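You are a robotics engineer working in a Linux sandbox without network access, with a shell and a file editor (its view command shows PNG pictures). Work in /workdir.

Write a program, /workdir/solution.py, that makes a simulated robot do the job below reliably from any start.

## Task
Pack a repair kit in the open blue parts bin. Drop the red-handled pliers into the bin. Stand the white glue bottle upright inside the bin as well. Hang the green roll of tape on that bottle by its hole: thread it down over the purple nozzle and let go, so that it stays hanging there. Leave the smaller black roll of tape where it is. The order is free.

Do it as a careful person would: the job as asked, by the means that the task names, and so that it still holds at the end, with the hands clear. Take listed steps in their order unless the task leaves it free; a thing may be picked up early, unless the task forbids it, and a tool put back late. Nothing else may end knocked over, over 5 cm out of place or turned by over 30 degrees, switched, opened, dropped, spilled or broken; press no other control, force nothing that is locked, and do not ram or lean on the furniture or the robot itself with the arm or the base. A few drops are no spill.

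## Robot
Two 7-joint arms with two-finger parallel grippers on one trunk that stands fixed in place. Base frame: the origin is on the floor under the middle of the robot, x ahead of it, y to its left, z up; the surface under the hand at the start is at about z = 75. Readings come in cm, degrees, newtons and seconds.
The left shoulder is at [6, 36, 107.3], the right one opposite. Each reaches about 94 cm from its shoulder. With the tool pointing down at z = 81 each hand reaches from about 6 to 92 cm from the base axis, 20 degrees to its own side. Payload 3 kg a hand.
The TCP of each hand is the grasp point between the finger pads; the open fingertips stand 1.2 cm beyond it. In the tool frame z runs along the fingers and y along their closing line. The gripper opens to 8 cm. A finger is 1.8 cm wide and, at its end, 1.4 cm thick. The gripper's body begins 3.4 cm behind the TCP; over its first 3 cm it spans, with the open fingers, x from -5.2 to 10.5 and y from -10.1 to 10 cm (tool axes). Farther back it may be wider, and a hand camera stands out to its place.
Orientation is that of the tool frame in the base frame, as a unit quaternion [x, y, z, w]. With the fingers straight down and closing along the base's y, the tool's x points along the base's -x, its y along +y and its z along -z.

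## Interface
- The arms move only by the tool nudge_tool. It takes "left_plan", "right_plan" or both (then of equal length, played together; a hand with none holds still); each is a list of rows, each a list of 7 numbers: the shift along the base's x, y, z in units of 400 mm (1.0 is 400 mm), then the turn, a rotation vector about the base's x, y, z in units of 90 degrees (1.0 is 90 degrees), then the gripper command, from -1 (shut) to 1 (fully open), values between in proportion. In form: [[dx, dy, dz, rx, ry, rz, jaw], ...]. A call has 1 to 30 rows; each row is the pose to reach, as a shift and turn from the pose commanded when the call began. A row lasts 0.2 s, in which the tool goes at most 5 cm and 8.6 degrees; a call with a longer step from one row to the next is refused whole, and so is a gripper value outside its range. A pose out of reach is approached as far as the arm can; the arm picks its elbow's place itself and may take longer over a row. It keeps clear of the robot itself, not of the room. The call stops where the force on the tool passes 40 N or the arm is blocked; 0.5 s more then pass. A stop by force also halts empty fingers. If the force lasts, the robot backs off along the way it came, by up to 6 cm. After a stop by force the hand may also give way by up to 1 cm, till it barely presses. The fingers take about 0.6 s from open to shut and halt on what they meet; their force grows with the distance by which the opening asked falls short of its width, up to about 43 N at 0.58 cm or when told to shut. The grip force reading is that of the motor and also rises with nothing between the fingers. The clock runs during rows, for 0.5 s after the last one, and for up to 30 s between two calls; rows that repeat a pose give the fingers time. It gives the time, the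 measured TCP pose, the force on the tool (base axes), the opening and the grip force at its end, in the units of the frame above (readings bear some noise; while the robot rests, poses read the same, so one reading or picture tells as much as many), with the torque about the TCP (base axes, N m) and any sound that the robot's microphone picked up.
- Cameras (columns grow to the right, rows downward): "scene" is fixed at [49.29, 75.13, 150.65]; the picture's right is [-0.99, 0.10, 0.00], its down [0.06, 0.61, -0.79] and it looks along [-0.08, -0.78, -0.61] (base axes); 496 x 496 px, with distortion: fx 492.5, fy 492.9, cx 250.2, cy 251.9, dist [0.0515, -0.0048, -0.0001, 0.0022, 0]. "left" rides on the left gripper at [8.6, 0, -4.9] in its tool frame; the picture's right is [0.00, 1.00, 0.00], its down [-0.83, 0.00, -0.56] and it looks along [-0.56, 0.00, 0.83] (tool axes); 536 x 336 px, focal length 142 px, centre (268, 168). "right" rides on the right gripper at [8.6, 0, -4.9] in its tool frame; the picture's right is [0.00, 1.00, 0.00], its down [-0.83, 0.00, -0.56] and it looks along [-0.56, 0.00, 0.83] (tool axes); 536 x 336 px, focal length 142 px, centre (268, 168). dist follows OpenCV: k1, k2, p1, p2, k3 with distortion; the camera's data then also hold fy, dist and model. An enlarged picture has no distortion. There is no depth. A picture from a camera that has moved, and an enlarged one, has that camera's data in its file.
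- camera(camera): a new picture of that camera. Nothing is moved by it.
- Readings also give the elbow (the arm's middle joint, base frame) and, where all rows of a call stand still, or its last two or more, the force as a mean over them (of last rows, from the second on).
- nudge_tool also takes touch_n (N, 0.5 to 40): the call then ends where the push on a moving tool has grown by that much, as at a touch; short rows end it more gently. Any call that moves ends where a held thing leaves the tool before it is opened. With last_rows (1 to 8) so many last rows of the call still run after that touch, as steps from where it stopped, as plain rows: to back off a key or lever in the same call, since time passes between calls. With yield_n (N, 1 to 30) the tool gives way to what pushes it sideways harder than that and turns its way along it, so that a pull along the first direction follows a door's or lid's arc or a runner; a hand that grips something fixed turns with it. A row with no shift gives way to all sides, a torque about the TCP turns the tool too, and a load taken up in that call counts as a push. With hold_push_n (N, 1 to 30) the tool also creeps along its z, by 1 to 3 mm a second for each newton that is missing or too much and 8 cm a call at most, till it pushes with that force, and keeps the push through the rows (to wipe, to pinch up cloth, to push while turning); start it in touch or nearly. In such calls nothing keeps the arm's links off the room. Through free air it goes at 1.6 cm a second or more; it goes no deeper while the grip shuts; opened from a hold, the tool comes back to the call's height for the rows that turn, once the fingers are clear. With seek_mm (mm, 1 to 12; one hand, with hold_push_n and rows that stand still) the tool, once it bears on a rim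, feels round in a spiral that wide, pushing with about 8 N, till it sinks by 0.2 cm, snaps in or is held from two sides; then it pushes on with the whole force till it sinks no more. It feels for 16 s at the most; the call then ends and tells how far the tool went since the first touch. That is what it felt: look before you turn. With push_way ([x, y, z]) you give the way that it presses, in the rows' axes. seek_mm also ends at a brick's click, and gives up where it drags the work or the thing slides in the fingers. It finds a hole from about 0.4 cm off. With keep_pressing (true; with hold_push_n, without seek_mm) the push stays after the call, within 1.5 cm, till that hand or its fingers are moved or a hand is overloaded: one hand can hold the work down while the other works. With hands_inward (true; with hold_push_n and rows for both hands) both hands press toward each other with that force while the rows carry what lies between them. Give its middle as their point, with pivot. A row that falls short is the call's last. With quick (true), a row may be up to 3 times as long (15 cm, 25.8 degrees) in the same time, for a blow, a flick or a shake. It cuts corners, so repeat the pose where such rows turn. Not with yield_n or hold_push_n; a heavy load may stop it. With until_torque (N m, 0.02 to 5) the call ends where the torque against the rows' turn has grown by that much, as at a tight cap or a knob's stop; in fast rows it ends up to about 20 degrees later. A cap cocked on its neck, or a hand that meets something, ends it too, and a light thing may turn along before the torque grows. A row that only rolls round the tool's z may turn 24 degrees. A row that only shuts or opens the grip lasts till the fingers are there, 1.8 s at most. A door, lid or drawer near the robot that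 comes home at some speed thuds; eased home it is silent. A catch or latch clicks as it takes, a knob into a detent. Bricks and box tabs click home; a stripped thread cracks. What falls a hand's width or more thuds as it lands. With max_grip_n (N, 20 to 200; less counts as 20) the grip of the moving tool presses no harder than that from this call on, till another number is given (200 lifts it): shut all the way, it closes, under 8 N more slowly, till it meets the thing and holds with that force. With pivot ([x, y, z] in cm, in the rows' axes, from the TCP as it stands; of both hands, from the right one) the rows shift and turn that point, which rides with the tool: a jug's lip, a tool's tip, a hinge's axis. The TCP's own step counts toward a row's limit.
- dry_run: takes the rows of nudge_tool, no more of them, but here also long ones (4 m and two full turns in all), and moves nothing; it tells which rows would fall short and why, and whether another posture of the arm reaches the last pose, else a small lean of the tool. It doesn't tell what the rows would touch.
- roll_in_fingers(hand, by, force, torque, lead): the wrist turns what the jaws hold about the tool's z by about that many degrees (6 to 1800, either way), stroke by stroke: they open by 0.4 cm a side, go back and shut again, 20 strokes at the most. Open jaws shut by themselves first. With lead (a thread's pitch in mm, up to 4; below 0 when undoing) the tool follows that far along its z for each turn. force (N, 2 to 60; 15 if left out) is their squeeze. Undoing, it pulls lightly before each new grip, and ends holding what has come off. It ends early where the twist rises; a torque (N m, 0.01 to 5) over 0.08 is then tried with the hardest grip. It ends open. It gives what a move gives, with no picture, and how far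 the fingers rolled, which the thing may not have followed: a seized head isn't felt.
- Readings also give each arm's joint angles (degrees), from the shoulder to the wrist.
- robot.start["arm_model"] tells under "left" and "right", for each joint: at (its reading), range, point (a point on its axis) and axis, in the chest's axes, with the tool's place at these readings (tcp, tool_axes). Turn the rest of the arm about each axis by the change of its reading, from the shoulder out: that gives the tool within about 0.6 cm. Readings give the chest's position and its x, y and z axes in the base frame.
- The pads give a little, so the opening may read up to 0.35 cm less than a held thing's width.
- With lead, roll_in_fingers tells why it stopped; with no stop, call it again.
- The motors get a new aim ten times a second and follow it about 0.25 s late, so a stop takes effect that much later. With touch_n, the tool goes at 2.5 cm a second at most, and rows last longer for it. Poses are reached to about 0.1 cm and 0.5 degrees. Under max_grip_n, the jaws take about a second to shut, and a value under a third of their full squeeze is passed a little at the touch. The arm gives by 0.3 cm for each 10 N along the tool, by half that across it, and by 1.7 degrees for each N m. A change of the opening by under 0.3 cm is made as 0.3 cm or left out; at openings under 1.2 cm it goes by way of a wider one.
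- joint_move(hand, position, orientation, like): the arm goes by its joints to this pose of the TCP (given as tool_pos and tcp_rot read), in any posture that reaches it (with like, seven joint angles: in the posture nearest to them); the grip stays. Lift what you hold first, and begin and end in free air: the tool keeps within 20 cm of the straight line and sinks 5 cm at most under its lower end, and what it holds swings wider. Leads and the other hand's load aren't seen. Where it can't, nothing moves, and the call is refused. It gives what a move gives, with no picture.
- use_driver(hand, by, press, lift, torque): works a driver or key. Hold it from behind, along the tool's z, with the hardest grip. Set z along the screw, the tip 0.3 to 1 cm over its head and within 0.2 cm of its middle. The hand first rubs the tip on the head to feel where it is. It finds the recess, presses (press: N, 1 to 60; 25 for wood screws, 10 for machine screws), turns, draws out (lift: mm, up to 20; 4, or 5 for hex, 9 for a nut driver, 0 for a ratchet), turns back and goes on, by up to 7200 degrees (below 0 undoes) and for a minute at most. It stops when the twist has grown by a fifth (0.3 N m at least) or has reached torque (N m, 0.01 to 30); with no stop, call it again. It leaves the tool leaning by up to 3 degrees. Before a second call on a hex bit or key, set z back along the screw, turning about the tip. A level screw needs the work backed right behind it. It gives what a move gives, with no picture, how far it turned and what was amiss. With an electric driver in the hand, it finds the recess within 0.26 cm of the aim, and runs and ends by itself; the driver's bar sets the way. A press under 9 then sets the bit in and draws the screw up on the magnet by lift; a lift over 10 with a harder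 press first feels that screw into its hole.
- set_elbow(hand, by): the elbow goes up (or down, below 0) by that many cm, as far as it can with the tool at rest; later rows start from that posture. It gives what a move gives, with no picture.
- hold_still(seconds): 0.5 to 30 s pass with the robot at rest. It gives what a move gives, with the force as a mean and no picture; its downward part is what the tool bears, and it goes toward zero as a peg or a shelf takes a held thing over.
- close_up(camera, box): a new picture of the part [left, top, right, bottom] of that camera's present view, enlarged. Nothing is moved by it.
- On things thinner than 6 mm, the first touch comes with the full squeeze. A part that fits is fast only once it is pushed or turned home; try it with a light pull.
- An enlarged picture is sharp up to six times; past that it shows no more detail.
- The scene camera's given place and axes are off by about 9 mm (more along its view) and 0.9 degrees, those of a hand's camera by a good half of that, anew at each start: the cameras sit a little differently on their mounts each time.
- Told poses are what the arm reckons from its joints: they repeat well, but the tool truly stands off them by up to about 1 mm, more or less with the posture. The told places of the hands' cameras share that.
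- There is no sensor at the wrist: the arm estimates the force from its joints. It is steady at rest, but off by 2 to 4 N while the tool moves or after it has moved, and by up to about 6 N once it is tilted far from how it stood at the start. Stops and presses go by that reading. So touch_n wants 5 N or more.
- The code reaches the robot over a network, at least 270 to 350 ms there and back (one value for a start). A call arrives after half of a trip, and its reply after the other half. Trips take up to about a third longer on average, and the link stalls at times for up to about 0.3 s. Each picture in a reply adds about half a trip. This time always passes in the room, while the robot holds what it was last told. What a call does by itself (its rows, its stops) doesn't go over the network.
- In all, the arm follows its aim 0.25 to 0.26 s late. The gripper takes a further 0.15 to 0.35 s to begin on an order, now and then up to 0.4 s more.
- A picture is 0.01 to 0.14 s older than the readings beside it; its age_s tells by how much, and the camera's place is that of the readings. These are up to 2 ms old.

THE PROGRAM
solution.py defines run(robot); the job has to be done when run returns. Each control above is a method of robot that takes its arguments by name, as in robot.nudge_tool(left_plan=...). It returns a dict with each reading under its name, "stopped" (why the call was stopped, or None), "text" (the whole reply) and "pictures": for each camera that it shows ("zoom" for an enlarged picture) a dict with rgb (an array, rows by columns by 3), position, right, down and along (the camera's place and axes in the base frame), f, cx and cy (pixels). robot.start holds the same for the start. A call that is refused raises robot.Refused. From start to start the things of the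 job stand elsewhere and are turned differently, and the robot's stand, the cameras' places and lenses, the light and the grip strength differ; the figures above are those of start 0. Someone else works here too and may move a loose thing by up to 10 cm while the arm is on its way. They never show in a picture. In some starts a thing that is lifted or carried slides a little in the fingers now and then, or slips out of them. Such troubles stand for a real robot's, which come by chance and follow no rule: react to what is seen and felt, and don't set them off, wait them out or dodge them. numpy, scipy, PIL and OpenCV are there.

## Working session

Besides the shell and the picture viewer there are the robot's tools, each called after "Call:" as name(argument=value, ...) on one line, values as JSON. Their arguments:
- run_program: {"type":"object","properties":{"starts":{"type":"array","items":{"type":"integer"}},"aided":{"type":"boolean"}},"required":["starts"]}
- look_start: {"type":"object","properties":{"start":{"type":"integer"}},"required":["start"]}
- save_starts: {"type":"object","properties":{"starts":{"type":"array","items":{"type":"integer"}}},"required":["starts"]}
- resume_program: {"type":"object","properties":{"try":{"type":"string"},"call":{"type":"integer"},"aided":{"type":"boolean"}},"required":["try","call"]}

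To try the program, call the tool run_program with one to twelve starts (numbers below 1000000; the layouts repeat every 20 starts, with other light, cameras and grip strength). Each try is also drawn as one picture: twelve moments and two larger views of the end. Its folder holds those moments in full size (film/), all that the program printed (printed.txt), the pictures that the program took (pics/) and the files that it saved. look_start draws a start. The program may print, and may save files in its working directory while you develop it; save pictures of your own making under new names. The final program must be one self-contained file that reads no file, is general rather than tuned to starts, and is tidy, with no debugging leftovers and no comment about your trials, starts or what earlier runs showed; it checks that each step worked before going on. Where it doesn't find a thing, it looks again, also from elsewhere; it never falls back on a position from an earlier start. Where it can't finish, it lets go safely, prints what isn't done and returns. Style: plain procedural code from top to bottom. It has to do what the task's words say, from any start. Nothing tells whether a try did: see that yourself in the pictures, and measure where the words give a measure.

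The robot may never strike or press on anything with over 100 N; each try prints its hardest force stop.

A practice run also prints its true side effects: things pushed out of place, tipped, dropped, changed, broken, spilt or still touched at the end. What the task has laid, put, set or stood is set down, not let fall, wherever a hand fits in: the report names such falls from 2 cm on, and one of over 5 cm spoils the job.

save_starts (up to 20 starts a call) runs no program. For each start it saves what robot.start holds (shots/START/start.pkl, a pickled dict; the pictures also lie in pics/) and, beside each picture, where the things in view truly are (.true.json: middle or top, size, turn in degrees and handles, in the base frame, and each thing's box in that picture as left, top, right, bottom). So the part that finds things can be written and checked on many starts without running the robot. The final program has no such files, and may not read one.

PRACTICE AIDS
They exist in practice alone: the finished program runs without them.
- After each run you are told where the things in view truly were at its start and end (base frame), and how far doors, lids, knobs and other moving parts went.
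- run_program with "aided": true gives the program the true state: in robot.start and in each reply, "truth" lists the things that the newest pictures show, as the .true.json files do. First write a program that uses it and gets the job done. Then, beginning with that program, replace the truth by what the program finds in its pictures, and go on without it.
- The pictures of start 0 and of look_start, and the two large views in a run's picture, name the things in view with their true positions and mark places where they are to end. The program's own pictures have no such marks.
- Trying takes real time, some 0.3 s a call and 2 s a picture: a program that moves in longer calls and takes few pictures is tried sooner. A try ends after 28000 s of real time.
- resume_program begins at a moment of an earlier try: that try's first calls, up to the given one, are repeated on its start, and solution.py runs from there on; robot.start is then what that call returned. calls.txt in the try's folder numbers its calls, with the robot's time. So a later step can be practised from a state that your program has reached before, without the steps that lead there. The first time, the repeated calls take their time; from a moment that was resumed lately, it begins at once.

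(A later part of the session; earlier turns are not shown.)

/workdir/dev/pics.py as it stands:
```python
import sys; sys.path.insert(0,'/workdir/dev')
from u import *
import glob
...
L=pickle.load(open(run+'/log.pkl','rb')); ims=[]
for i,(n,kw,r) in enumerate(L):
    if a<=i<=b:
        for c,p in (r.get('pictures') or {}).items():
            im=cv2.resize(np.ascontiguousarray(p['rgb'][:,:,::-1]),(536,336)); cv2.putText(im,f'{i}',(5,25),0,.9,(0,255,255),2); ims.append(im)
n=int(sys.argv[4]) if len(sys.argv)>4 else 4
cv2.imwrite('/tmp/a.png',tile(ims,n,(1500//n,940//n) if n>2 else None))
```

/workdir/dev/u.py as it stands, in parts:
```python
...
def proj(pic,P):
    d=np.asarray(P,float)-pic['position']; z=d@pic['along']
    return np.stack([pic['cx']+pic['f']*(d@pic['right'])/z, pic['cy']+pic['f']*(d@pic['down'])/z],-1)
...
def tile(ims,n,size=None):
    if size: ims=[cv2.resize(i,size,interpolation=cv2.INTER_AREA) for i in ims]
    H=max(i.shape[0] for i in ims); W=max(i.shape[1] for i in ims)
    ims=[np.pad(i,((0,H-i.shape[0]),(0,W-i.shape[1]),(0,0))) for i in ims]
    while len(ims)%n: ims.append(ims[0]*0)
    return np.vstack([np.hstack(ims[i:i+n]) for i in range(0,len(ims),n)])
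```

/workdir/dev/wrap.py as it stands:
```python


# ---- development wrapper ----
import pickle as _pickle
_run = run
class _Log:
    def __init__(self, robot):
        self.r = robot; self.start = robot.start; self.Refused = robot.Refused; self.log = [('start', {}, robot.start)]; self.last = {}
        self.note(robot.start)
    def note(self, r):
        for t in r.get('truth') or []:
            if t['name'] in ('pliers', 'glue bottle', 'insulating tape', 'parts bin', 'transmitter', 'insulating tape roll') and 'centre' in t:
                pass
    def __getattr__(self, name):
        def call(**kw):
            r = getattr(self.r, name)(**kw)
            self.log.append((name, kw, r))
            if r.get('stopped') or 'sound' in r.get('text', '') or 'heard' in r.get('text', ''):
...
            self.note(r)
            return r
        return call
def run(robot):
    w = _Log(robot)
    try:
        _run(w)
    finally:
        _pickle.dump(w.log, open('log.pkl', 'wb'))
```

```bash
cd /workdir
python3 - <<'E'
import sys; sys.path.insert(0,'dev')
from u import *
np.set_printoptions(precision=0,suppress=True,linewidth=200)
for s in range(10):
    L=pickle.load(open(f'runs/005_start{s}/log.pkl','rb'))
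    T={t['name']:t for t in L[0][2]['truth'] if 'centre' in t}
    W=[r['pictures']['right'] for n,k,r in L[:15] if n=='camera']
    g=np.stack(np.meshgrid(np.arange(30,80,1.),np.arange(-55,35,1.),[75.]),-1).reshape(-1,3)
    med=[]
    for p in W:
        uv=proj(p,g).astype(int); ok=(uv>=0).all(1)&(uv[:,0]<536)&(uv[:,1]<200)&((g-p['position'])@p['along']>5)
        med.append(np.median(p['rgb'][uv[ok,1],uv[ok,0]],0))
    med=np.array(med); m=np.median(med,0)
    def hsv(c): return cv2.cvtColor(np.uint8([[np.clip(c,0,255)]]),cv2.COLOR_RGB2HSV)[0,0]
    Z=[r['pictures']['zoom']['rgb'] for n,k,r in L if n=='close_up']
    def cls(im,lo,hi):
        h=cv2.cvtColor(im,cv2.COLOR_RGB2HSV); k=(((h[...,0].astype(int)-lo)%180)<=hi-lo)&(h[...,1]>90)&(h[...,2]>25)
        a=h[k].astype(float); a[:,0]=(a[:,0]-lo)%180+lo
        return np.percentile(a,[5,50,95],0).T.ravel() if k.sum()>10 else None
    print(s,'wood',m,hsv(m),med.sum(1)/3); print('    bin',cls(Z[2],95,124),'cap',cls(Z[4],122,160),'tape',cls(Z[7],35,90))
ims=[]
for s in range(10):
    L=pickle.load(open(f'runs/005_start{s}/log.pkl','rb'))
    ims.append([r['pictures']['right']['rgb'][:,:,::-1] for n,k,r in L[:15] if n=='camera'][s%6])
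cv2.imwrite('/tmp/a.png',tile(ims[:9],3))
E
```

```text
0 wood [151. 122.  94.] [ 15  96 151] [117. 126. 136. 123. 117. 122.]
    bin [109. 111. 112. 121. 156. 202.  72. 133. 205.] cap [130. 132. 134. 104. 143. 151. 128. 168. 185.] tape [ 39.  66.  66. 107. 126. 133.  71. 151. 160.]
1 wood [121. 101.  76.] [ 17  97 121] [ 86.  97. 119. 123.  84. 101.]
    bin [109. 110. 112. 113. 161. 202.  83. 159. 207.] cap [128. 130. 131. 116. 142. 151. 119. 164. 183.] tape [ 40.  67.  67. 111. 129. 138.  55. 148. 161.]
2 wood [170. 148. 119.] [ 17  75 169] [122. 129. 163. 165. 125. 167.]
    bin [109. 110. 112. 122. 168. 206.  98. 193. 224.] cap [127. 129. 130. 116. 142. 151. 176. 239. 255.] tape [ 42.  69.  71. 102. 114. 130.  70. 197. 226.]
3 wood [140. 107.  76.] [ 15 117 139] [ 93. 105. 126. 111.  98. 115.]
    bin [109. 111. 113. 108. 156. 194.  63. 113. 212.] cap [133. 135. 138. 113. 136. 145. 123. 159. 175.] tape [ 43.  62.  63. 105. 121. 134. 102. 151. 162.]
4 wood [131. 104.  79.] [ 14 101 131] [100. 110. 107. 106.  91. 102.]
    bin [110. 111. 114. 112. 169. 207.  62. 125. 192.] cap [131. 132. 134. 117. 144. 151. 109. 146. 164.] tape [ 40.  65.  66. 106. 129. 140.  60. 144. 152.]
5 wood [148. 116.  88.] [ 14 102 147] [100. 115. 122. 118. 116. 136.]
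    bin [109. 111. 112. 129. 163. 186. 118. 169. 224.] cap [130. 132. 135. 105. 139. 149. 115. 174. 197.] tape [ 38.  65.  67.  96. 111. 144.  46. 118. 138.]
6 wood [134. 102.  74.] [ 14 114 134] [ 94.  95. 112. 112.  79. 112.]
    bin [109. 111. 113. 107. 138. 200.  64. 118. 212.] cap [135. 137. 139. 108. 135. 144. 110. 157. 175.] tape [ 40.  60.  61. 106. 116. 135.  92. 141. 152.]
7 wood [147. 114.  80.] [ 15 116 147] [121. 109. 114. 109. 114. 116.]
    bin [109. 111. 113. 113. 154. 202.  60. 119. 172.] cap [133. 135. 139. 105. 137. 147. 107. 154. 174.] tape [ 37.  61.  63.  93. 104. 152.  45. 107. 119.]
8 wood [164. 134. 104.] [ 15  93 164] [142. 110. 150. 141. 126. 129.]
    bin [110. 111. 112. 123. 164. 201.  93. 168. 211.] cap [129. 131. 133. 115. 142. 150. 133. 185. 205.] tape [ 40.  66.  67. 107. 124. 133.  70. 160. 180.]
9 wood [143. 111.  81.] [ 15 111 143] [119. 113. 111. 107. 101. 118.]
    bin [110. 111. 113. 102. 155. 198.  67. 128. 205.] cap [132. 133. 136. 118. 143. 150. 113. 149. 165.] tape [ 37.  63.  64. 103. 117. 154.  40. 101. 139.]
```

View /tmp/a.png

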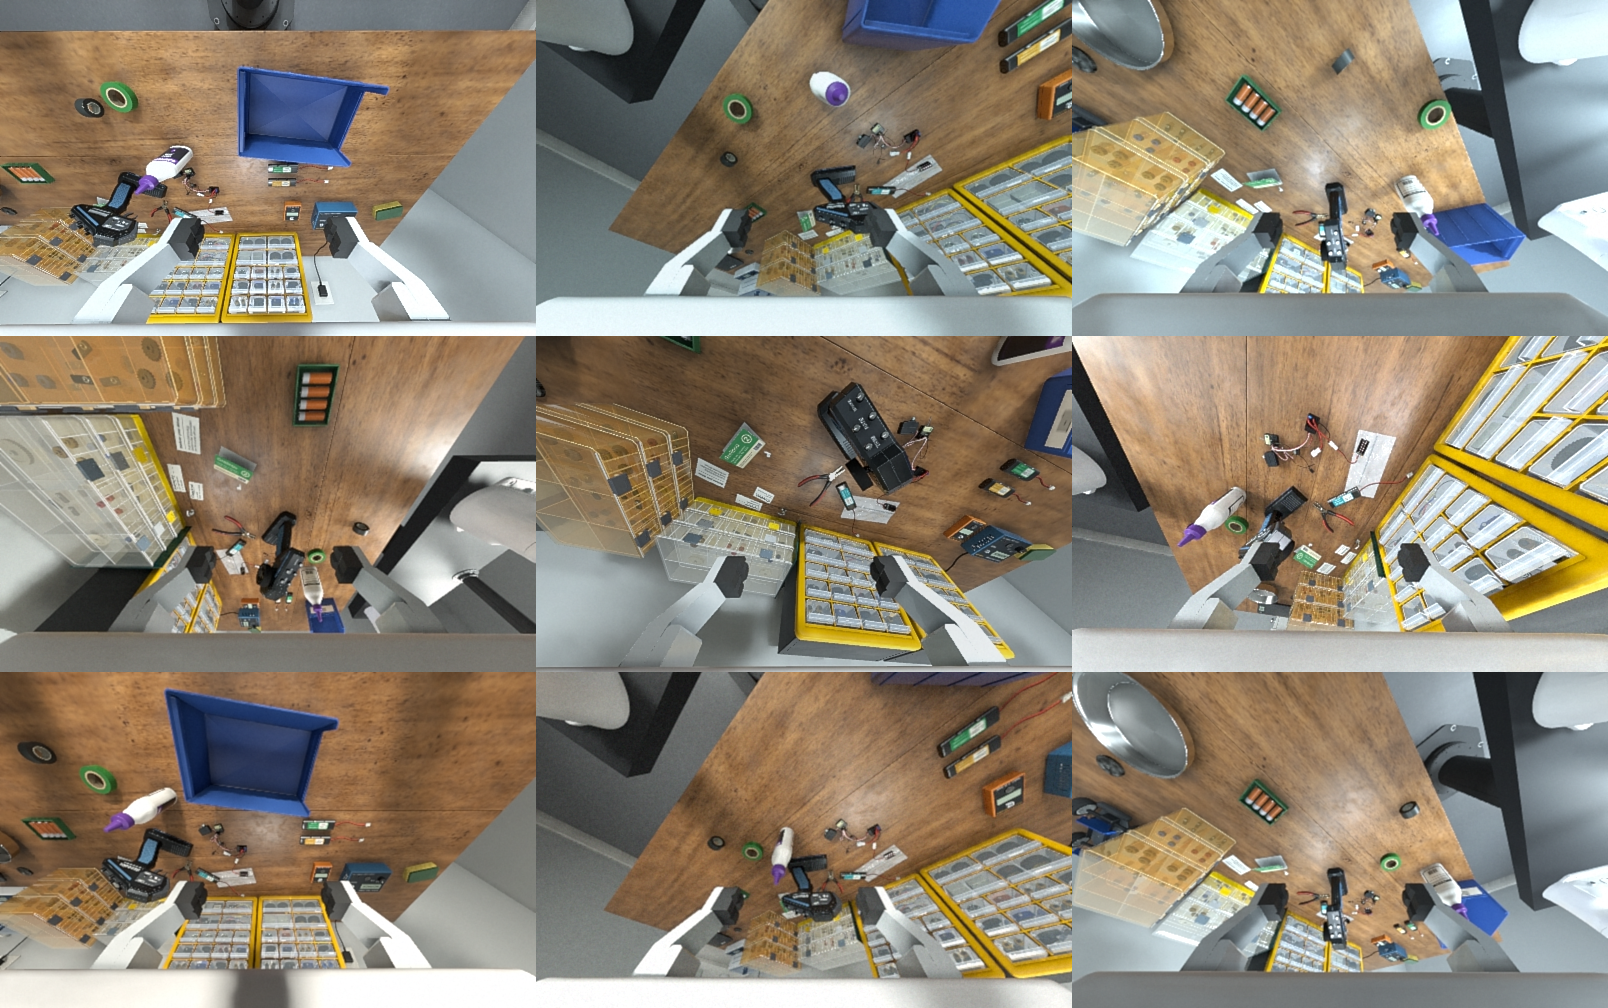

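```bash
cd /workdir; ls; ls dev runs
```

```text
dev
pics
runs
shots
show.py
solution.py
start0
dev:
cal0.py
carve0.py
exp1.py
kin0.py
kin1.py
kin2.py
pics.py
tr.py
tx.npy
u.py
wrap.py

runs:
002_start0
003_start0
004_start0
005_start0
005_start1
005_start2
005_start3
005_start4
005_start5
005_start6
005_start7
005_start8
005_start9
```

```bash
cd /workdir; cat dev/exp1.py; echo ------; cat dev/wrap.py; echo ------; cat dev/cal0.py; echo -----; cat dev/u.py; echo ----; cat dev/pics.py; echo ---; cat dev/tr.py
```

```text
import numpy as np
from scipy.spatial.transform import Rotation as Rot
DOWN = Rot.from_quat([0, 1, 0, 0])
now = {}
def attitude(pose):
    return Rot.from_rotvec([pose[4], pose[5], 0], degrees=True) * Rot.from_euler('z', pose[3], degrees=True) * DOWN
def pose_now(hand='right'):
    p = np.array(now[hand + '_tool_pos']); R = Rot.from_quat(now[hand + '_tcp_rot'])
    z = R.apply([0, 0, 1.]); a = np.cross([0, 0, -1.], z)
    lean = a * np.degrees(np.arctan2(np.linalg.norm(a), -z[2])) / max(np.linalg.norm(a), 1e-9)
    yaw = (Rot.from_rotvec(-lean, degrees=True) * R * DOWN.inv()).as_rotvec(degrees=True)[2]
    if hand == 'right':
        about = np.degrees(np.arctan2(p[1] + 36, p[0] - 6)) - now['right_joint angles'][6]
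        yaw = about + (yaw - about + 180) % 360 - 180
    return np.array([*p, yaw, *lean[:2]])
def go(robot, goal, gap, step=4., hand='right', **kw):
    goal = np.array(list(goal) + [0] * (6 - len(goal)), float)
    a = pose_now(hand); d = goal - a
    n = int(max(np.linalg.norm(d[:3]) / step, (abs(d[3]) + np.linalg.norm(d[4:])) / (2 * step)) * 1.15) + 1
    u = np.arange(1, n + 1) / n
    while len(u):
        b = pose_now(hand)
        rows = [[*((a + d * t - b)[:3] / 40), *((attitude(a + d * t) * attitude(b).inv()).as_rotvec(degrees=True) / 90), gap / 4 - 1] for t in u[:22]]
        u = u[22:]
        now.update(robot.nudge_tool(**{hand + '_plan': np.array(rows).tolist()}, **kw))
        if now['stopped']: break
    e = pose_now(hand) - goal
    if np.abs(e[:3]).max() > .3 or (gap == 0 and now['right_gripper_width'] < .3): print('go', goal.round(1), 'err', e.round(2), 'w', now['right_gripper_width'], now['right_gripper_force'], 'F', now['right_force'], 't', now['time_s'])
def jaws(robot, gap):
    now.update(robot.nudge_tool(right_plan=[[0] * 6 + [gap / 4 - 1]] * 3))
    if gap == 0: print('jaws', gap, now['right_gripper_width'], now['right_gripper_force'], now['right_force'])
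T = {}
def look(robot, at=None, h=8):
    r = robot.camera(camera='right'); pic = r['pictures']['right']
    for t in r['truth']:
        if 'centre' in t: T[t['name']] = t
    if at is not None:
        d = np.array(at) - pic['position']; z = d @ pic['along']
        u = pic['cx'] + pic['f'] * (d @ pic['right']) / z; v = pic['cy'] + pic['f'] * (d @ pic['down']) / z; hh = h * pic['f'] / z
        robot.close_up(camera='right', box=[int(np.clip(u - hh, 0, 500)), int(np.clip(v - hh, 0, 300)), int(np.clip(u + hh, 30, 535)), int(np.clip(v + hh, 30, 335))])
def C(n): return np.array(T[n]['centre'])
def run(robot):
    now.update(robot.start)
    for t in robot.start['truth']:
        if 'centre' in t: T[t['name']] = t
    go(robot, [30, 62, 118], 8, hand='left')
    for p in ([42, 8, 108, 0], [45, -18, 106, -40], [48, -48, 104, 50], [68, -52, 104, 90], [72, -30, 106, 20], [70, -8, 104, -70]):
        go(robot, p, 8); look(robot)
    yaw = -62; d = np.array([np.cos(np.radians(yaw)), np.sin(np.radians(yaw))]); ax = np.array([-d[1], d[0]])
    g = C('pliers') + [-2.4, -3.6, 0]
    go(robot, [g[0] - 4, g[1] - 8, 103, yaw, 0, 0], 3); look(robot, C('pliers'), 11)
    g = C('pliers') + [-2.4, -3.6, 0]
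    go(robot, [g[0], g[1] - 7, 90, yaw, *(ax * 12)], 3); look(robot, C('pliers'), 11)
    g = C('pliers') + [-2.4, -3.6, 0]
    go(robot, [g[0], g[1] - 1, 80, yaw, *(ax * 26)], 2.6, 2); look(robot)
    g = C('pliers') + [-2.4, -3.6, 0]
    go(robot, [g[0], g[1], 76.6, yaw, *(ax * 26)], 2.6, 1, touch_n=8); look(robot)
    jaws(robot, 0); look(robot)
    go(robot, [g[0], g[1] - 1, 80, yaw, *(ax * 26)], 0, 2); look(robot)
    go(robot, [g[0], g[1] - 7, 90, yaw, *(ax * 12)], 0, 2.5); look(robot)
    go(robot, [g[0] - 4, g[1] - 8, 103, yaw, 0, 0], 0, 2.5); look(robot)
    b = C('parts bin'); ba = T['parts bin']['yaw'] + 90
    if np.sin(np.radians(ba)) < 0: ba += 180
    ba %= 360
    e = np.array([np.cos(np.radians(ba)), np.sin(np.radians(ba))]); n = np.array([-e[1], e[0]])
    yaw = ba - 32; d = np.array([np.cos(np.radians(yaw)), np.sin(np.radians(yaw))]); ax = np.array([-d[1], d[0]])
    p = b[:2] + e * 3.3 - n * 2.5
    go(robot, [*(p - [2, 6]), 102, yaw, *(ax * 0)], 0, 3); look(robot)
    go(robot, [*p, 92, yaw, *(ax * 5)], 0, 3); look(robot)
    go(robot, [*p, 85.8, yaw, *(ax * 5)], 0, 1, touch_n=8); look(robot)
    jaws(robot, 3); look(robot)
    go(robot, [*p, 92, yaw, 0, 0], 3)
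    go(robot, [*(b[:2] - [2, 4]), 104, 40], 8); look(robot, b, 15)
    c = C('glue bottle'); go(robot, [*c[:2], 103, 0], 8); look(robot, c + [0, 0, 6], 5)
    c = C('glue bottle'); go(robot, [*c[:2], 95, 0], 8); look(robot, c + [0, 0, 6], 5)
    c = C('glue bottle'); go(robot, [*c[:2], 89.6, 0], 8, 1.5); look(robot)
    jaws(robot, 0); look(robot)
    go(robot, [*c[:2], 93, 0], 0, 1.5); look(robot)
    go(robot, [*c[:2], 104, 0], 0, 2.5); look(robot)
    b = C('parts bin'); p = b[:2] - e * 7.3; w = (ba + 90 - T['glue bottle']['yaw'] + 45) % 180 - 45
    go(robot, [*p, 104, w], 0, 2.5); look(robot)
    go(robot, [*p, 92, w], 0, 2); look(robot)
    go(robot, [*p, 89.9, w], 0, .5, touch_n=6); look(robot)
    jaws(robot, 8)
    go(robot, [*p, 103, w], 8); look(robot, [*p, 90], 5)
    c = C('insulating tape'); go(robot, [*c[:2], 103, 0], 8); look(robot, c, 6)
    c = C('insulating tape'); go(robot, [*c[:2], 86, 90], 8); look(robot, c, 6)
    c = C('insulating tape'); go(robot, [*c[:2], 80, 90], 8, 2); look(robot)
    c = C('insulating tape'); go(robot, [*c[:2], 76.8, 90], 8, 1.5); look(robot)
    jaws(robot, 0); look(robot)
    go(robot, [*c[:2], 82, 90], 0, 2); look(robot)
    go(robot, [*c[:2], 101, 90], 0, 3); look(robot)
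    c = C('glue bottle'); go(robot, [*c[:2], 101, 60], 0, 3); look(robot, c + [0, 0, 8], 7)
    c = C('glue bottle'); go(robot, [*c[:2], 96, 60], 0, 2); look(robot, c + [0, 0, 8], 7)
    go(robot, [*c[:2], 92.5, 60], 0, 1); look(robot)
    go(robot, [*c[:2], 90., 60], 0, .5, touch_n=6); look(robot)
    jaws(robot, 8); look(robot)
    go(robot, [*c[:2], 103, 60], 8, 2); look(robot, c + [0, 0, 6], 6)
------


# ---- development wrapper ----
import pickle as _pickle
_run = run
class _Log:
    def __init__(self, robot):
        self.r = robot; self.start = robot.start; self.Refused = robot.Refused; self.log = [('start', {}, robot.start)]; self.last = {}
        self.note(robot.start)
    def note(self, r):
        for t in r.get('truth') or []:
            if t['name'] in ('pliers', 'glue bottle', 'insulating tape', 'parts bin', 'transmitter', 'insulating tape roll') and 'centre' in t:
                pass
    def __getattr__(self, name):
        def call(**kw):
            r = getattr(self.r, name)(**kw)
            self.log.append((name, kw, r))
            if r.get('stopped') or 'sound' in r.get('text', '') or 'heard' in r.get('text', ''):
                print('      # call', len(self.log) - 1, 'stopped', str(r.get('stopped'))[:90], [l for l in r['text'].split('\n') if 'sound' in l or 'heard' in l])
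            self.note(r)
            return r
        return call
def run(robot):
    w = _Log(robot)
    try:
        _run(w)
    finally:
        _pickle.dump(w.log, open('log.pkl', 'wb'))
------
import sys; sys.path.insert(0,'dev')
from u import *
from scipy.spatial.transform import Rotation as Rot
from scipy.optimize import least_squares
import time
def axes(p): return np.stack([p['right'],p['down'],p['along']],1)
def feats(pic,s=5,half=32):
    c=pic['position']; 
    o=np.array([c[0],c[1],75.])+np.array([pic['along'][0],pic['along'][1],0])*12
    im=plane(pic,o,[0,1,0],[1,0,0],2*half,2*half,s,0)
    g=cv2.cvtColor(im,cv2.COLOR_BGR2GRAY)
    k,d=cv2.SIFT_create(1500,contrastThreshold=0.015).detectAndCompute(g,None)
    xy=(np.array([a.pt for a in k])+.5)/s-half
    P=o+np.stack([xy[:,1],xy[:,0],0*xy[:,0]],1)
    ray=(P-c)@axes(pic); ray/=np.linalg.norm(ray,axis=1)[:,None]
    return P,ray,d
def calib(pics,freez=True):
    F=[feats(p) for p in pics]; M=[]
    for i in range(len(F)):
        for j in range(i):
            m=cv2.BFMatcher().knnMatch(F[i][2],F[j][2],k=2)
            for a,b in m:
                if a.distance<.75*b.distance and np.linalg.norm(F[i][0][a.queryIdx]-F[j][0][a.trainIdx])<3:
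                    M.append((i,j,*F[i][1][a.queryIdx],*F[j][1][a.trainIdx]))
    M=np.array(M); I=M[:,0].astype(int); J=M[:,1].astype(int)
    A=np.array([axes(p) for p in pics]); C=np.array([p['position'] for p in pics])
    def hit(x,i,r):
        d=np.einsum('nij,nj->ni',A[i],Rot.from_rotvec(x[3:6],degrees=True).apply(r)); c=C[i]+A[i]@x[:3]
        return (c+d*((75+x[6]*freez-c[:,2])/d[:,2])[:,None])[:,:2]
    f=lambda x:np.r_[(hit(x,I,M[:,2:5])-hit(x,J,M[:,5:8])).ravel(),x*.05]
    x=np.zeros(7)
    for sc in (.3,.07): x=least_squares(f,x,loss='cauchy',f_scale=sc).x
    e=np.linalg.norm(f(x)[:-7].reshape(-1,2),axis=1)
    return x,len(M),np.median(e)
def fix(p,x):
    A=axes(p); B=A@Rot.from_rotvec(x[3:6],degrees=True).as_matrix()
    return dict(p,position=p['position']+A@x[:3],right=B[:,0],down=B[:,1],along=B[:,2])
if __name__=='__main__':
    st,s=pickle.load(open('runs/003_start0/probe.pkl','rb'))
    W=[p for p in s if p['cam']=='right' and not p['zoom']]
    np.set_printoptions(precision=3,suppress=True)
    for sub in (W,W[:7],W[7:],W[::2],W[1::2],W[0:8:2]):
        t=time.time(); print(calib(sub),calib(sub,False)[0],time.time()-t)
-----
import numpy as np, cv2, pickle, json
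def proj(pic,P):
    d=np.asarray(P,float)-pic['position']; z=d@pic['along']
    return np.stack([pic['cx']+pic['f']*(d@pic['right'])/z, pic['cy']+pic['f']*(d@pic['down'])/z],-1)
def plane(pic,o,ex,ey,w,h,s,grid=1):
    a,b=np.meshgrid((np.arange(int(w*s))+.5)/s-w/2,(np.arange(int(h*s))+.5)/s-h/2)
    P=np.array(o)+a[...,None]*np.array(ex)+b[...,None]*np.array(ey)
    uv=proj(pic,P).astype(np.float32)
    im=cv2.remap(np.ascontiguousarray(pic['rgb'][:,:,::-1]),uv[...,0]-.5,uv[...,1]-.5,cv2.INTER_CUBIC)
    if grid:
        ov=im.copy()
        for k in range(-int(w/2),int(w/2)+1,grid):
            x=int((k+w/2)*s); cv2.line(ov,(x,0),(x,im.shape[0]),(0,255,255) if k%5==0 else (255,255,255),1)
        for k in range(-int(h/2),int(h/2)+1,grid):
            x=int((k+h/2)*s); cv2.line(ov,(0,x),(im.shape[1],x),(0,255,255) if k%5==0 else (255,255,255),1)
        im=cv2.addWeighted(im,.7,ov,.3,0)
    return im
def tile(ims,n,size=None):
    if size: ims=[cv2.resize(i,size,interpolation=cv2.INTER_AREA) for i in ims]
    H=max(i.shape[0] for i in ims); W=max(i.shape[1] for i in ims)
    ims=[np.pad(i,((0,H-i.shape[0]),(0,W-i.shape[1]),(0,0))) for i in ims]
    while len(ims)%n: ims.append(ims[0]*0)
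    return np.vstack([np.hstack(ims[i:i+n]) for i in range(0,len(ims),n)])
----
import sys; sys.path.insert(0,'/workdir/dev')
from u import *
import glob
run=glob.glob(f'/workdir/runs/{sys.argv[1]}')[0]; a,b=int(sys.argv[2]),int(sys.argv[3])
L=pickle.load(open(run+'/log.pkl','rb')); ims=[]
for i,(n,kw,r) in enumerate(L):
    if a<=i<=b:
        for c,p in (r.get('pictures') or {}).items():
            im=cv2.resize(np.ascontiguousarray(p['rgb'][:,:,::-1]),(536,336)); cv2.putText(im,f'{i}',(5,25),0,.9,(0,255,255),2); ims.append(im)
n=int(sys.argv[4]) if len(sys.argv)>4 else 4
cv2.imwrite('/tmp/a.png',tile(ims,n,(1500//n,940//n) if n>2 else None))
---
import sys,glob,pickle,numpy as np
from scipy.spatial.transform import Rotation as Rot
# reports moves of things that the hand did not cause, and in-hand shifts
for run in sum([sorted(glob.glob(f'/workdir/runs/{k}*')) for k in sys.argv[1:]],[]):
    L=pickle.load(open(run+'/log.pkl','rb')); print(run.split('/')[-1])
    last={}; S={}
    for i,(n,kw,r) in enumerate(L):
        S.update(r); p=np.array(S['right_tool_pos']); R=Rot.from_quat(S['right_tcp_rot'])
        if 'right_tool_pos' not in r: continue
        for w in r['text'].split('\n'):
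            if not w.startswith(('time','left','right','chest','stopped in')): print('    ',i,w[:120])
        for t in r.get('truth') or []:
            if t['name'] in ('pliers','glue bottle','insulating tape','parts bin','transmitter','insulating tape roll') and 'centre' in t:
                c=np.array(t['centre']); h=R.inv().apply(c-p); held=S['right_gripper_force']>10
                if t['name'] in last:
                    c0,h0,held0,t0,p0=last[t['name']]
                    if np.linalg.norm(c-c0)>.45 and (np.linalg.norm(h-h0)>.3 or not held) and not (held0 and not held and c[2]<89) and not (held and not held0 and np.linalg.norm(h)<8):
                        print('  ',i,'t',S['time_s'],t['name'],c0,t0['yaw'],'->',c,t['yaw'],'tilt',t['tilt'],'| hand',p0.round(),'->',p.round(),'w',S['right_gripper_width'],('inhand %s->%s'%(h0.round(1),h.round(1))) if held and np.linalg.norm(h)<12 else '')
                last[t['name']]=(c,h,held,t,p)
```

```bash
cd /workdir; cat dev/kin0.py; echo ------; cat dev/carve0.py; echo ------; cat dev/kin2.py
```

```text
import sys; sys.path.insert(0,'dev')
from u import *
from scipy.spatial.transform import Rotation as Rot
from scipy.spatial import cKDTree
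st=pickle.load(open('shots/0/start.pkl','rb'))
m=st['arm_model']['right']; AT=np.array(m['at']); PT=np.array(m['point'])+st['chest position']; AX=np.array(m['axis']); AX/=np.linalg.norm(AX,axis=1)[:,None]
TCP=np.array(m['tcp'])+st['chest position']; R0=np.array(m['tool_axes']).T; LIM=np.array(m['range'])
def fk(q):
    R=np.eye(3); t=np.zeros(3); pts=[];ax=[]
    Rs=Rot.from_rotvec(AX*np.radians(q-AT)[:,None]).as_matrix()
    for i in range(7):
        pts.append(R@PT[i]+t); ax.append(R@AX[i])
        t=t+R@(PT[i]-Rs[i]@PT[i]); R=R@Rs[i]
    return R@TCP+t,R@R0,np.array(pts),np.array(ax)
def ik(p,R,q):
    q=q.copy()
    for k in range(60):
        a,B,pts,ax=fk(q); e=np.r_[p-a,30*Rot.from_matrix(R@B.T).as_rotvec()]
        if np.linalg.norm(e)<.03: break
        J=np.vstack([np.cross(ax,a-pts).T,30*ax.T])
        e*=min(1,8/np.linalg.norm(e))
        q+=np.degrees(J.T@np.linalg.solve(J@J.T+2*np.eye(6),e)); q=np.clip(q,LIM[:,0]+3,LIM[:,1]-3); q[3]=max(q[3],33)
    return q,np.linalg.norm(e)
def seg(a,b,r,n): return [(*(np.array(a)+(np.array(b)-a)*k/(n-1)),r) for k in range(n)]
HAND=np.array(sum([seg((0,-8.1,z),(0,8.1,z),2.3,9) for z in(-5.6,-7.5,-9.5)],[])+seg((-3.6,0,-5.8),(-3.6,0,-7.8),2.2,2)+[(8.7,0,-5.2,2.1)]+seg((7,0,-6.5),(2,0,-9),1,4)+seg((0,0,-14),(0,0,-24),4.7,6)+seg((0,-4,-12.8),(0,-7,-12.8),2.6,3))
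def spheres(q):
    a,R,pts,ax=fk(q); w=pts[5]; s=ax[5]; f=ax[4]
    arm=seg(w-0*s,w+8*s,5.2,5)+seg(w,pts[6]+10.7*-R[:,2],4.8,3)+seg(w+9*s-5*f,w+7*s-16*f,4,4)+seg(w-20*f,w-38*f,6.2,5)
    return np.vstack([np.c_[a+HAND[:,:3]@R.T,HAND[:,3]],arm])
def down(yaw,pitch=0,roll=0):
    return (Rot.from_euler('z',yaw,degrees=True)*Rot.from_euler('y',-pitch,degrees=True)*Rot.from_euler('x',roll,degrees=True)*Rot.from_quat([0,1,0,0])).as_matrix()
if __name__=='__main__':
    print(fk(np.array([2.2, 55.6, 4.0, 34.1, -2.5, 100.3, 4.5]))[0], fk(AT)[3].round(2))
    tx=np.load('dev/tx.npy')
    G={'pivot':(75.9,-31.3,-30),'neck':(76.9,-31.9,-30),'h1root':(78.3,-31.3,-3),'h1mid':(81,-31.5,-5),'h2root':(76.9,-33.2,-68),'h2a':(77.7,-35,-58),'h2mid':(79,-36.7,-45)}
    for sh in [(0,0),(5,0),(5,10),(-5,10)]:
        S=np.array([*sh,0]); tree=cKDTree(tx+S); print('shift',sh)
        for n,(x,y,yaw) in G.items():
            for flip in (0,180):
                out=[]
                for pitch in (-20,-10,0,10,20,30,40):
                    yy=(yaw+flip+180)%360-180
                    R=down(yy,pitch*(1 if flip==0 else -1))
                    q,e=ik(np.array([x,y,76.4])+S,R,np.array([0,40,0,80,0,60,-yy*1.]))
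                    sp=spheres(q); d=tree.query(sp[:,:3])[0]-sp[:,3]
                    out.append('%5.1f%s'%(d.min(),'h' if d.argmin()<len(HAND) else 'a') if e<.1 else '   -  ')
                print('  %7s %3d'%(n,flip),*out)
------
import sys; sys.path.insert(0,'dev')
from cal0 import *
st,s=pickle.load(open('runs/003_start0/probe.pkl','rb'))
x=np.array([0.227,0.245,0.577,0.5,0.165,0.265])
Z=[fix(p,x) for p in s if p['cam']=='right' and p['zoom']]
W=[fix(p,x) for p in s if p['cam']=='right' and not p['zoom']]
def wood(rgb):
    h=cv2.cvtColor(cv2.GaussianBlur(rgb,(0,0),.8),cv2.COLOR_RGB2HSV).astype(int)
    m=((h[...,0]>=5)&(h[...,0]<=22)&(h[...,1]>60)&(h[...,2]>60)).astype(np.uint8)
    return cv2.erode(m,np.ones((3,3)))
g=np.stack(np.meshgrid(np.arange(54,78,.5),np.arange(-46,-20,.5),np.arange(75.5,100,.5),indexing='ij'),-1)
P=g.reshape(-1,3); free=np.zeros(len(P),int)
for p in Z:
    m=wood(p['rgb']); uv=np.floor(proj(p,P)).astype(int); ok=(uv[:,0]>=0)&(uv[:,0]<536)&(uv[:,1]>=0)&(uv[:,1]<336)&((P-p['position'])@p['along']>1)
    free[ok]+=m[uv[ok,1],uv[ok,0]]
occ=(free==0).reshape(g.shape[:3])
from scipy import ndimage
lab,n=ndimage.label(occ); occ=lab==np.argmax(np.bincount(lab[lab>0]))
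np.save('dev/tx.npy',g[occ])
H=np.where(occ,g[...,2],0).max(2)
print('    '+' '.join('%3d'%y for y in g[0,::2,0,1]))
for i in range(0,H.shape[0],2): print('%3d '%g[i,0,0,0]+' '.join('%3d'%round(v) if v else '  .' for v in H[i,::2]))
------
from kin0 import *
tx=np.load('dev/tx.npy')
def att(p): return (Rot.from_rotvec([p[4],p[5],0],degrees=True)*Rot.from_euler('z',p[3],degrees=True)*Rot.from_quat([0,1,0,0])).as_matrix()
yaw=-62; ax=np.array([np.sin(np.radians(62)),np.cos(np.radians(62))])
for sh in [(0,0),(5,0),(5,10)]:
  S=np.array([*sh,0]); tree=cKDTree(tx+S); g=np.array([77.5,-35.2,76.6])+S
  for W in ([[0,0,0,*(ax*26)],[0,0,3.4,*(ax*26)],[-1,-3,13.4,*(ax*15)],[-6,-4,26.4,*(ax*5)]],[[0,0,0,*(ax*26)],[0,-1,3.4,*(ax*26)],[0,-7,13.4,*(ax*12)],[-4,-8,26.4,*(ax*0)]],[[0,0,0,*(ax*26)],[0,-1,3.4,*(ax*26)],[1,-5,13.4,20,0],[-3,-6,26.4,10,-5]]):
    W=np.array([[*(g+w[:3]),yaw,*w[3:]] for w in W]); q=np.array([0,50,0,70,0,70,60.]); out=[]
    for a,b in zip(W,W[1:]):
        for t in (0,.25,.5,.75,1):
            p=a+(b-a)*t; q,e=ik(p[:3],att(p),q); sp=spheres(q); d=tree.query(sp[:,:3])[0]-sp[:,3]; out.append('%.1f%s'%(d.min(),'!' if e>.1 else ''))
    print(sh,*out)
```

View /workdir/start0/pics/000_scene.png

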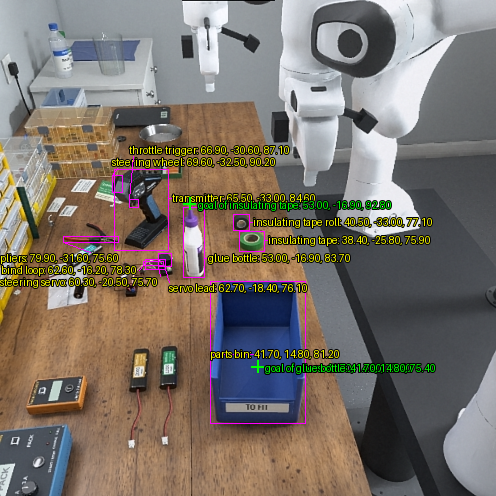

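```bash
cd /workdir; python3 - <<'E'
import pickle
L=pickle.load(open('runs/005_start3/log.pkl','rb'))
for i,(n,kw,r) in enumerate(L):
    if n=='nudge_tool': last=r
    if n in('camera','close_up'): print(i,n[:2],end=' ')
    if n=='camera': print([round(x) for x in last['right_tool_pos']],end='; ')
print()
for t in L[0][2]['truth']: print(t)
E
python3 dev/pics.py 005_start3 3 14 3
```

```text
3 ca [42, 8, 108]; 5 ca [45, -18, 106]; 7 ca [48, -48, 104]; 9 ca [68, -52, 104]; 11 ca [72, -30, 106]; 13 ca [70, -8, 104]; 15 ca [74, -38, 103]; 16 cl 18 ca [78, -37, 90]; 19 cl 21 ca [77, -31, 80]; 23 ca [78, -30, 77]; 25 ca [78, -30, 77]; 27 ca [77, -31, 80]; 29 ca [78, -37, 90]; 31 ca [73, -38, 103]; 34 ca [40, 29, 102]; 36 ca [41, 34, 93]; 38 ca [41, 35, 91]; 40 ca [41, 35, 91]; 43 ca [38, 27, 104]; 44 cl 46 ca [53, -6, 103]; 47 cl 49 ca [53, -6, 95]; 50 cl 52 ca [53, -6, 90]; 54 ca [53, -6, 90]; 56 ca [53, -6, 93]; 58 ca [53, -6, 104]; 60 ca [42, 24, 104]; 62 ca [42, 24, 92]; 64 ca [42, 24, 90]; 67 ca [42, 24, 103]; 68 cl 70 ca [51, -15, 103]; 71 cl 73 ca [51, -15, 86]; 74 cl 76 ca [51, -15, 80]; 78 ca [51, -15, 77]; 80 ca [51, -15, 77]; 82 ca [51, -15, 82]; 84 ca [51, -15, 101]; 86 ca [42, 25, 101]; 87 cl 89 ca [42, 24, 96]; 90 cl 92 ca [42, 24, 92]; 94 ca [42, 25, 90]; 96 ca [42, 25, 90]; 98 ca [42, 24, 103]; 99 cl 
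{'name': 'pliers', 'centre': [79.9, -26.6, 75.6], 'size': [3.5, 14.3, 1.1], 'yaw': -90.0, 'tilt': 0, 'foot_top_z': [75.0, 76.1]}
{'name': 'parts bin', 'top': [40.0, 31.5, 75.4], 'size': [13.6, 22.1], 'yaw': 15.0}
{'name': 'glue bottle', 'centre': [52.6, -5.9, 83.7], 'size': [6.6, 4.2, 17.5], 'yaw': -170.0, 'tilt': 0, 'foot_top_z': [75.0, 92.5]}
{'name': 'insulating tape', 'centre': [51.0, -15.3, 75.9], 'size': [6.2, 6.2, 1.9], 'yaw': 20.0, 'tilt': 0, 'foot_top_z': [75.0, 76.9]}
{'name': 'throttle trigger', 'centre': [66.9, -25.6, 87.1], 'handles': [[66.8, -25.8, 86.3]], 'moves': 'turns', 'axis': [-0.86, 0.52, 0.0], 'pivot': [66.7, -26.1, 88.5], 'now': 0.0, 'shut_open': [0.0, 22.0]}
{'name': 'transmitter', 'centre': [65.5, -28.0, 84.6], 'size': [15.3, 6.1, 19.2], 'yaw': -121.0, 'tilt': 0, 'foot_top_z': [75.0, 94.2]}
{'name': 'insulating tape roll', 'centre': [40.5, -30.0, 77.1], 'size': [1.8, 4.2, 4.2], 'yaw': -90.0, 'tilt': 0, 'foot_top_z': [75.0, 79.2]}
{'name': 'steering servo', 'centre': [60.3, -15.5, 75.7], 'size': [3.7, 2.4, 1.5], 'yaw': -68.0, 'tilt': 0, 'foot_top_z': [75.0, 76.5]}
{'name': 'green pack lead', 'centre': [58.4, 27.5, 75.3], 'corners': [[58.8, 32.5, 75.3], [58.8, 32.5, 75.3], [58.5, 22.5, 75.9], [58.5, 22.5, 75.9]], 'top_z': 75.9}
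{'name': 'green pack plug', 'centre': [58.8, 33.0, 75.3], 'size': [0.8, 0.5, 1.3], 'yaw': 4.0, 'tilt': 90, 'foot_top_z': [75.0, 75.5]}
{'name': 'charger start key', 'centre': [76.9, 37.3, 80.0], 'handles': [[76.9, 37.3, 80.1]], 'moves': 'slides', 'axis': [0.0, 0.0, -1.0], 'now': -0.0, 'shut_open': [0.0, 0.2]}
{'name': 'gold pack lead', 'centre': [63.9, 27.5, 75.3], 'corners': [[64.3, 32.5, 75.3], [64.3, 32.5, 75.3], [64.0, 22.6, 75.9], [64.0, 22.6, 75.9]], 'top_z': 75.9}
{'name': 'gold pack plug', 'centre': [64.3, 33.0, 75.3], 'size': [0.8, 0.5, 1.3], 'yaw': 4.0, 'tilt': 90, 'foot_top_z': [75.0, 75.5]}
{'name': 'charge current dial', 'centre': [76.9, 41.8, 80.6], 'handles': [[76.9, 41.8, 80.6]], 'moves': 'turns', 'axis': [0.0, 0.0, -1.0], 'pivot': [76.9, 41.8, 79.8], 'now': -0.0, 'shut_open': [-60.0, 60.0]}
{'name': 'receiver', 'centre': [59.1, -11.7, 75.7], 'size': [2.3, 4.5, 1.5], 'yaw': -78.0, 'tilt': 0, 'foot_top_z': [75.0, 76.4]}
{'name': 'green label pack', 'centre': [58.5, 18.0, 75.8], 'size': [9.2, 3.2, 1.7], 'yaw': -90.0, 'tilt': 0, 'foot_top_z': [75.0, 76.7]}
```

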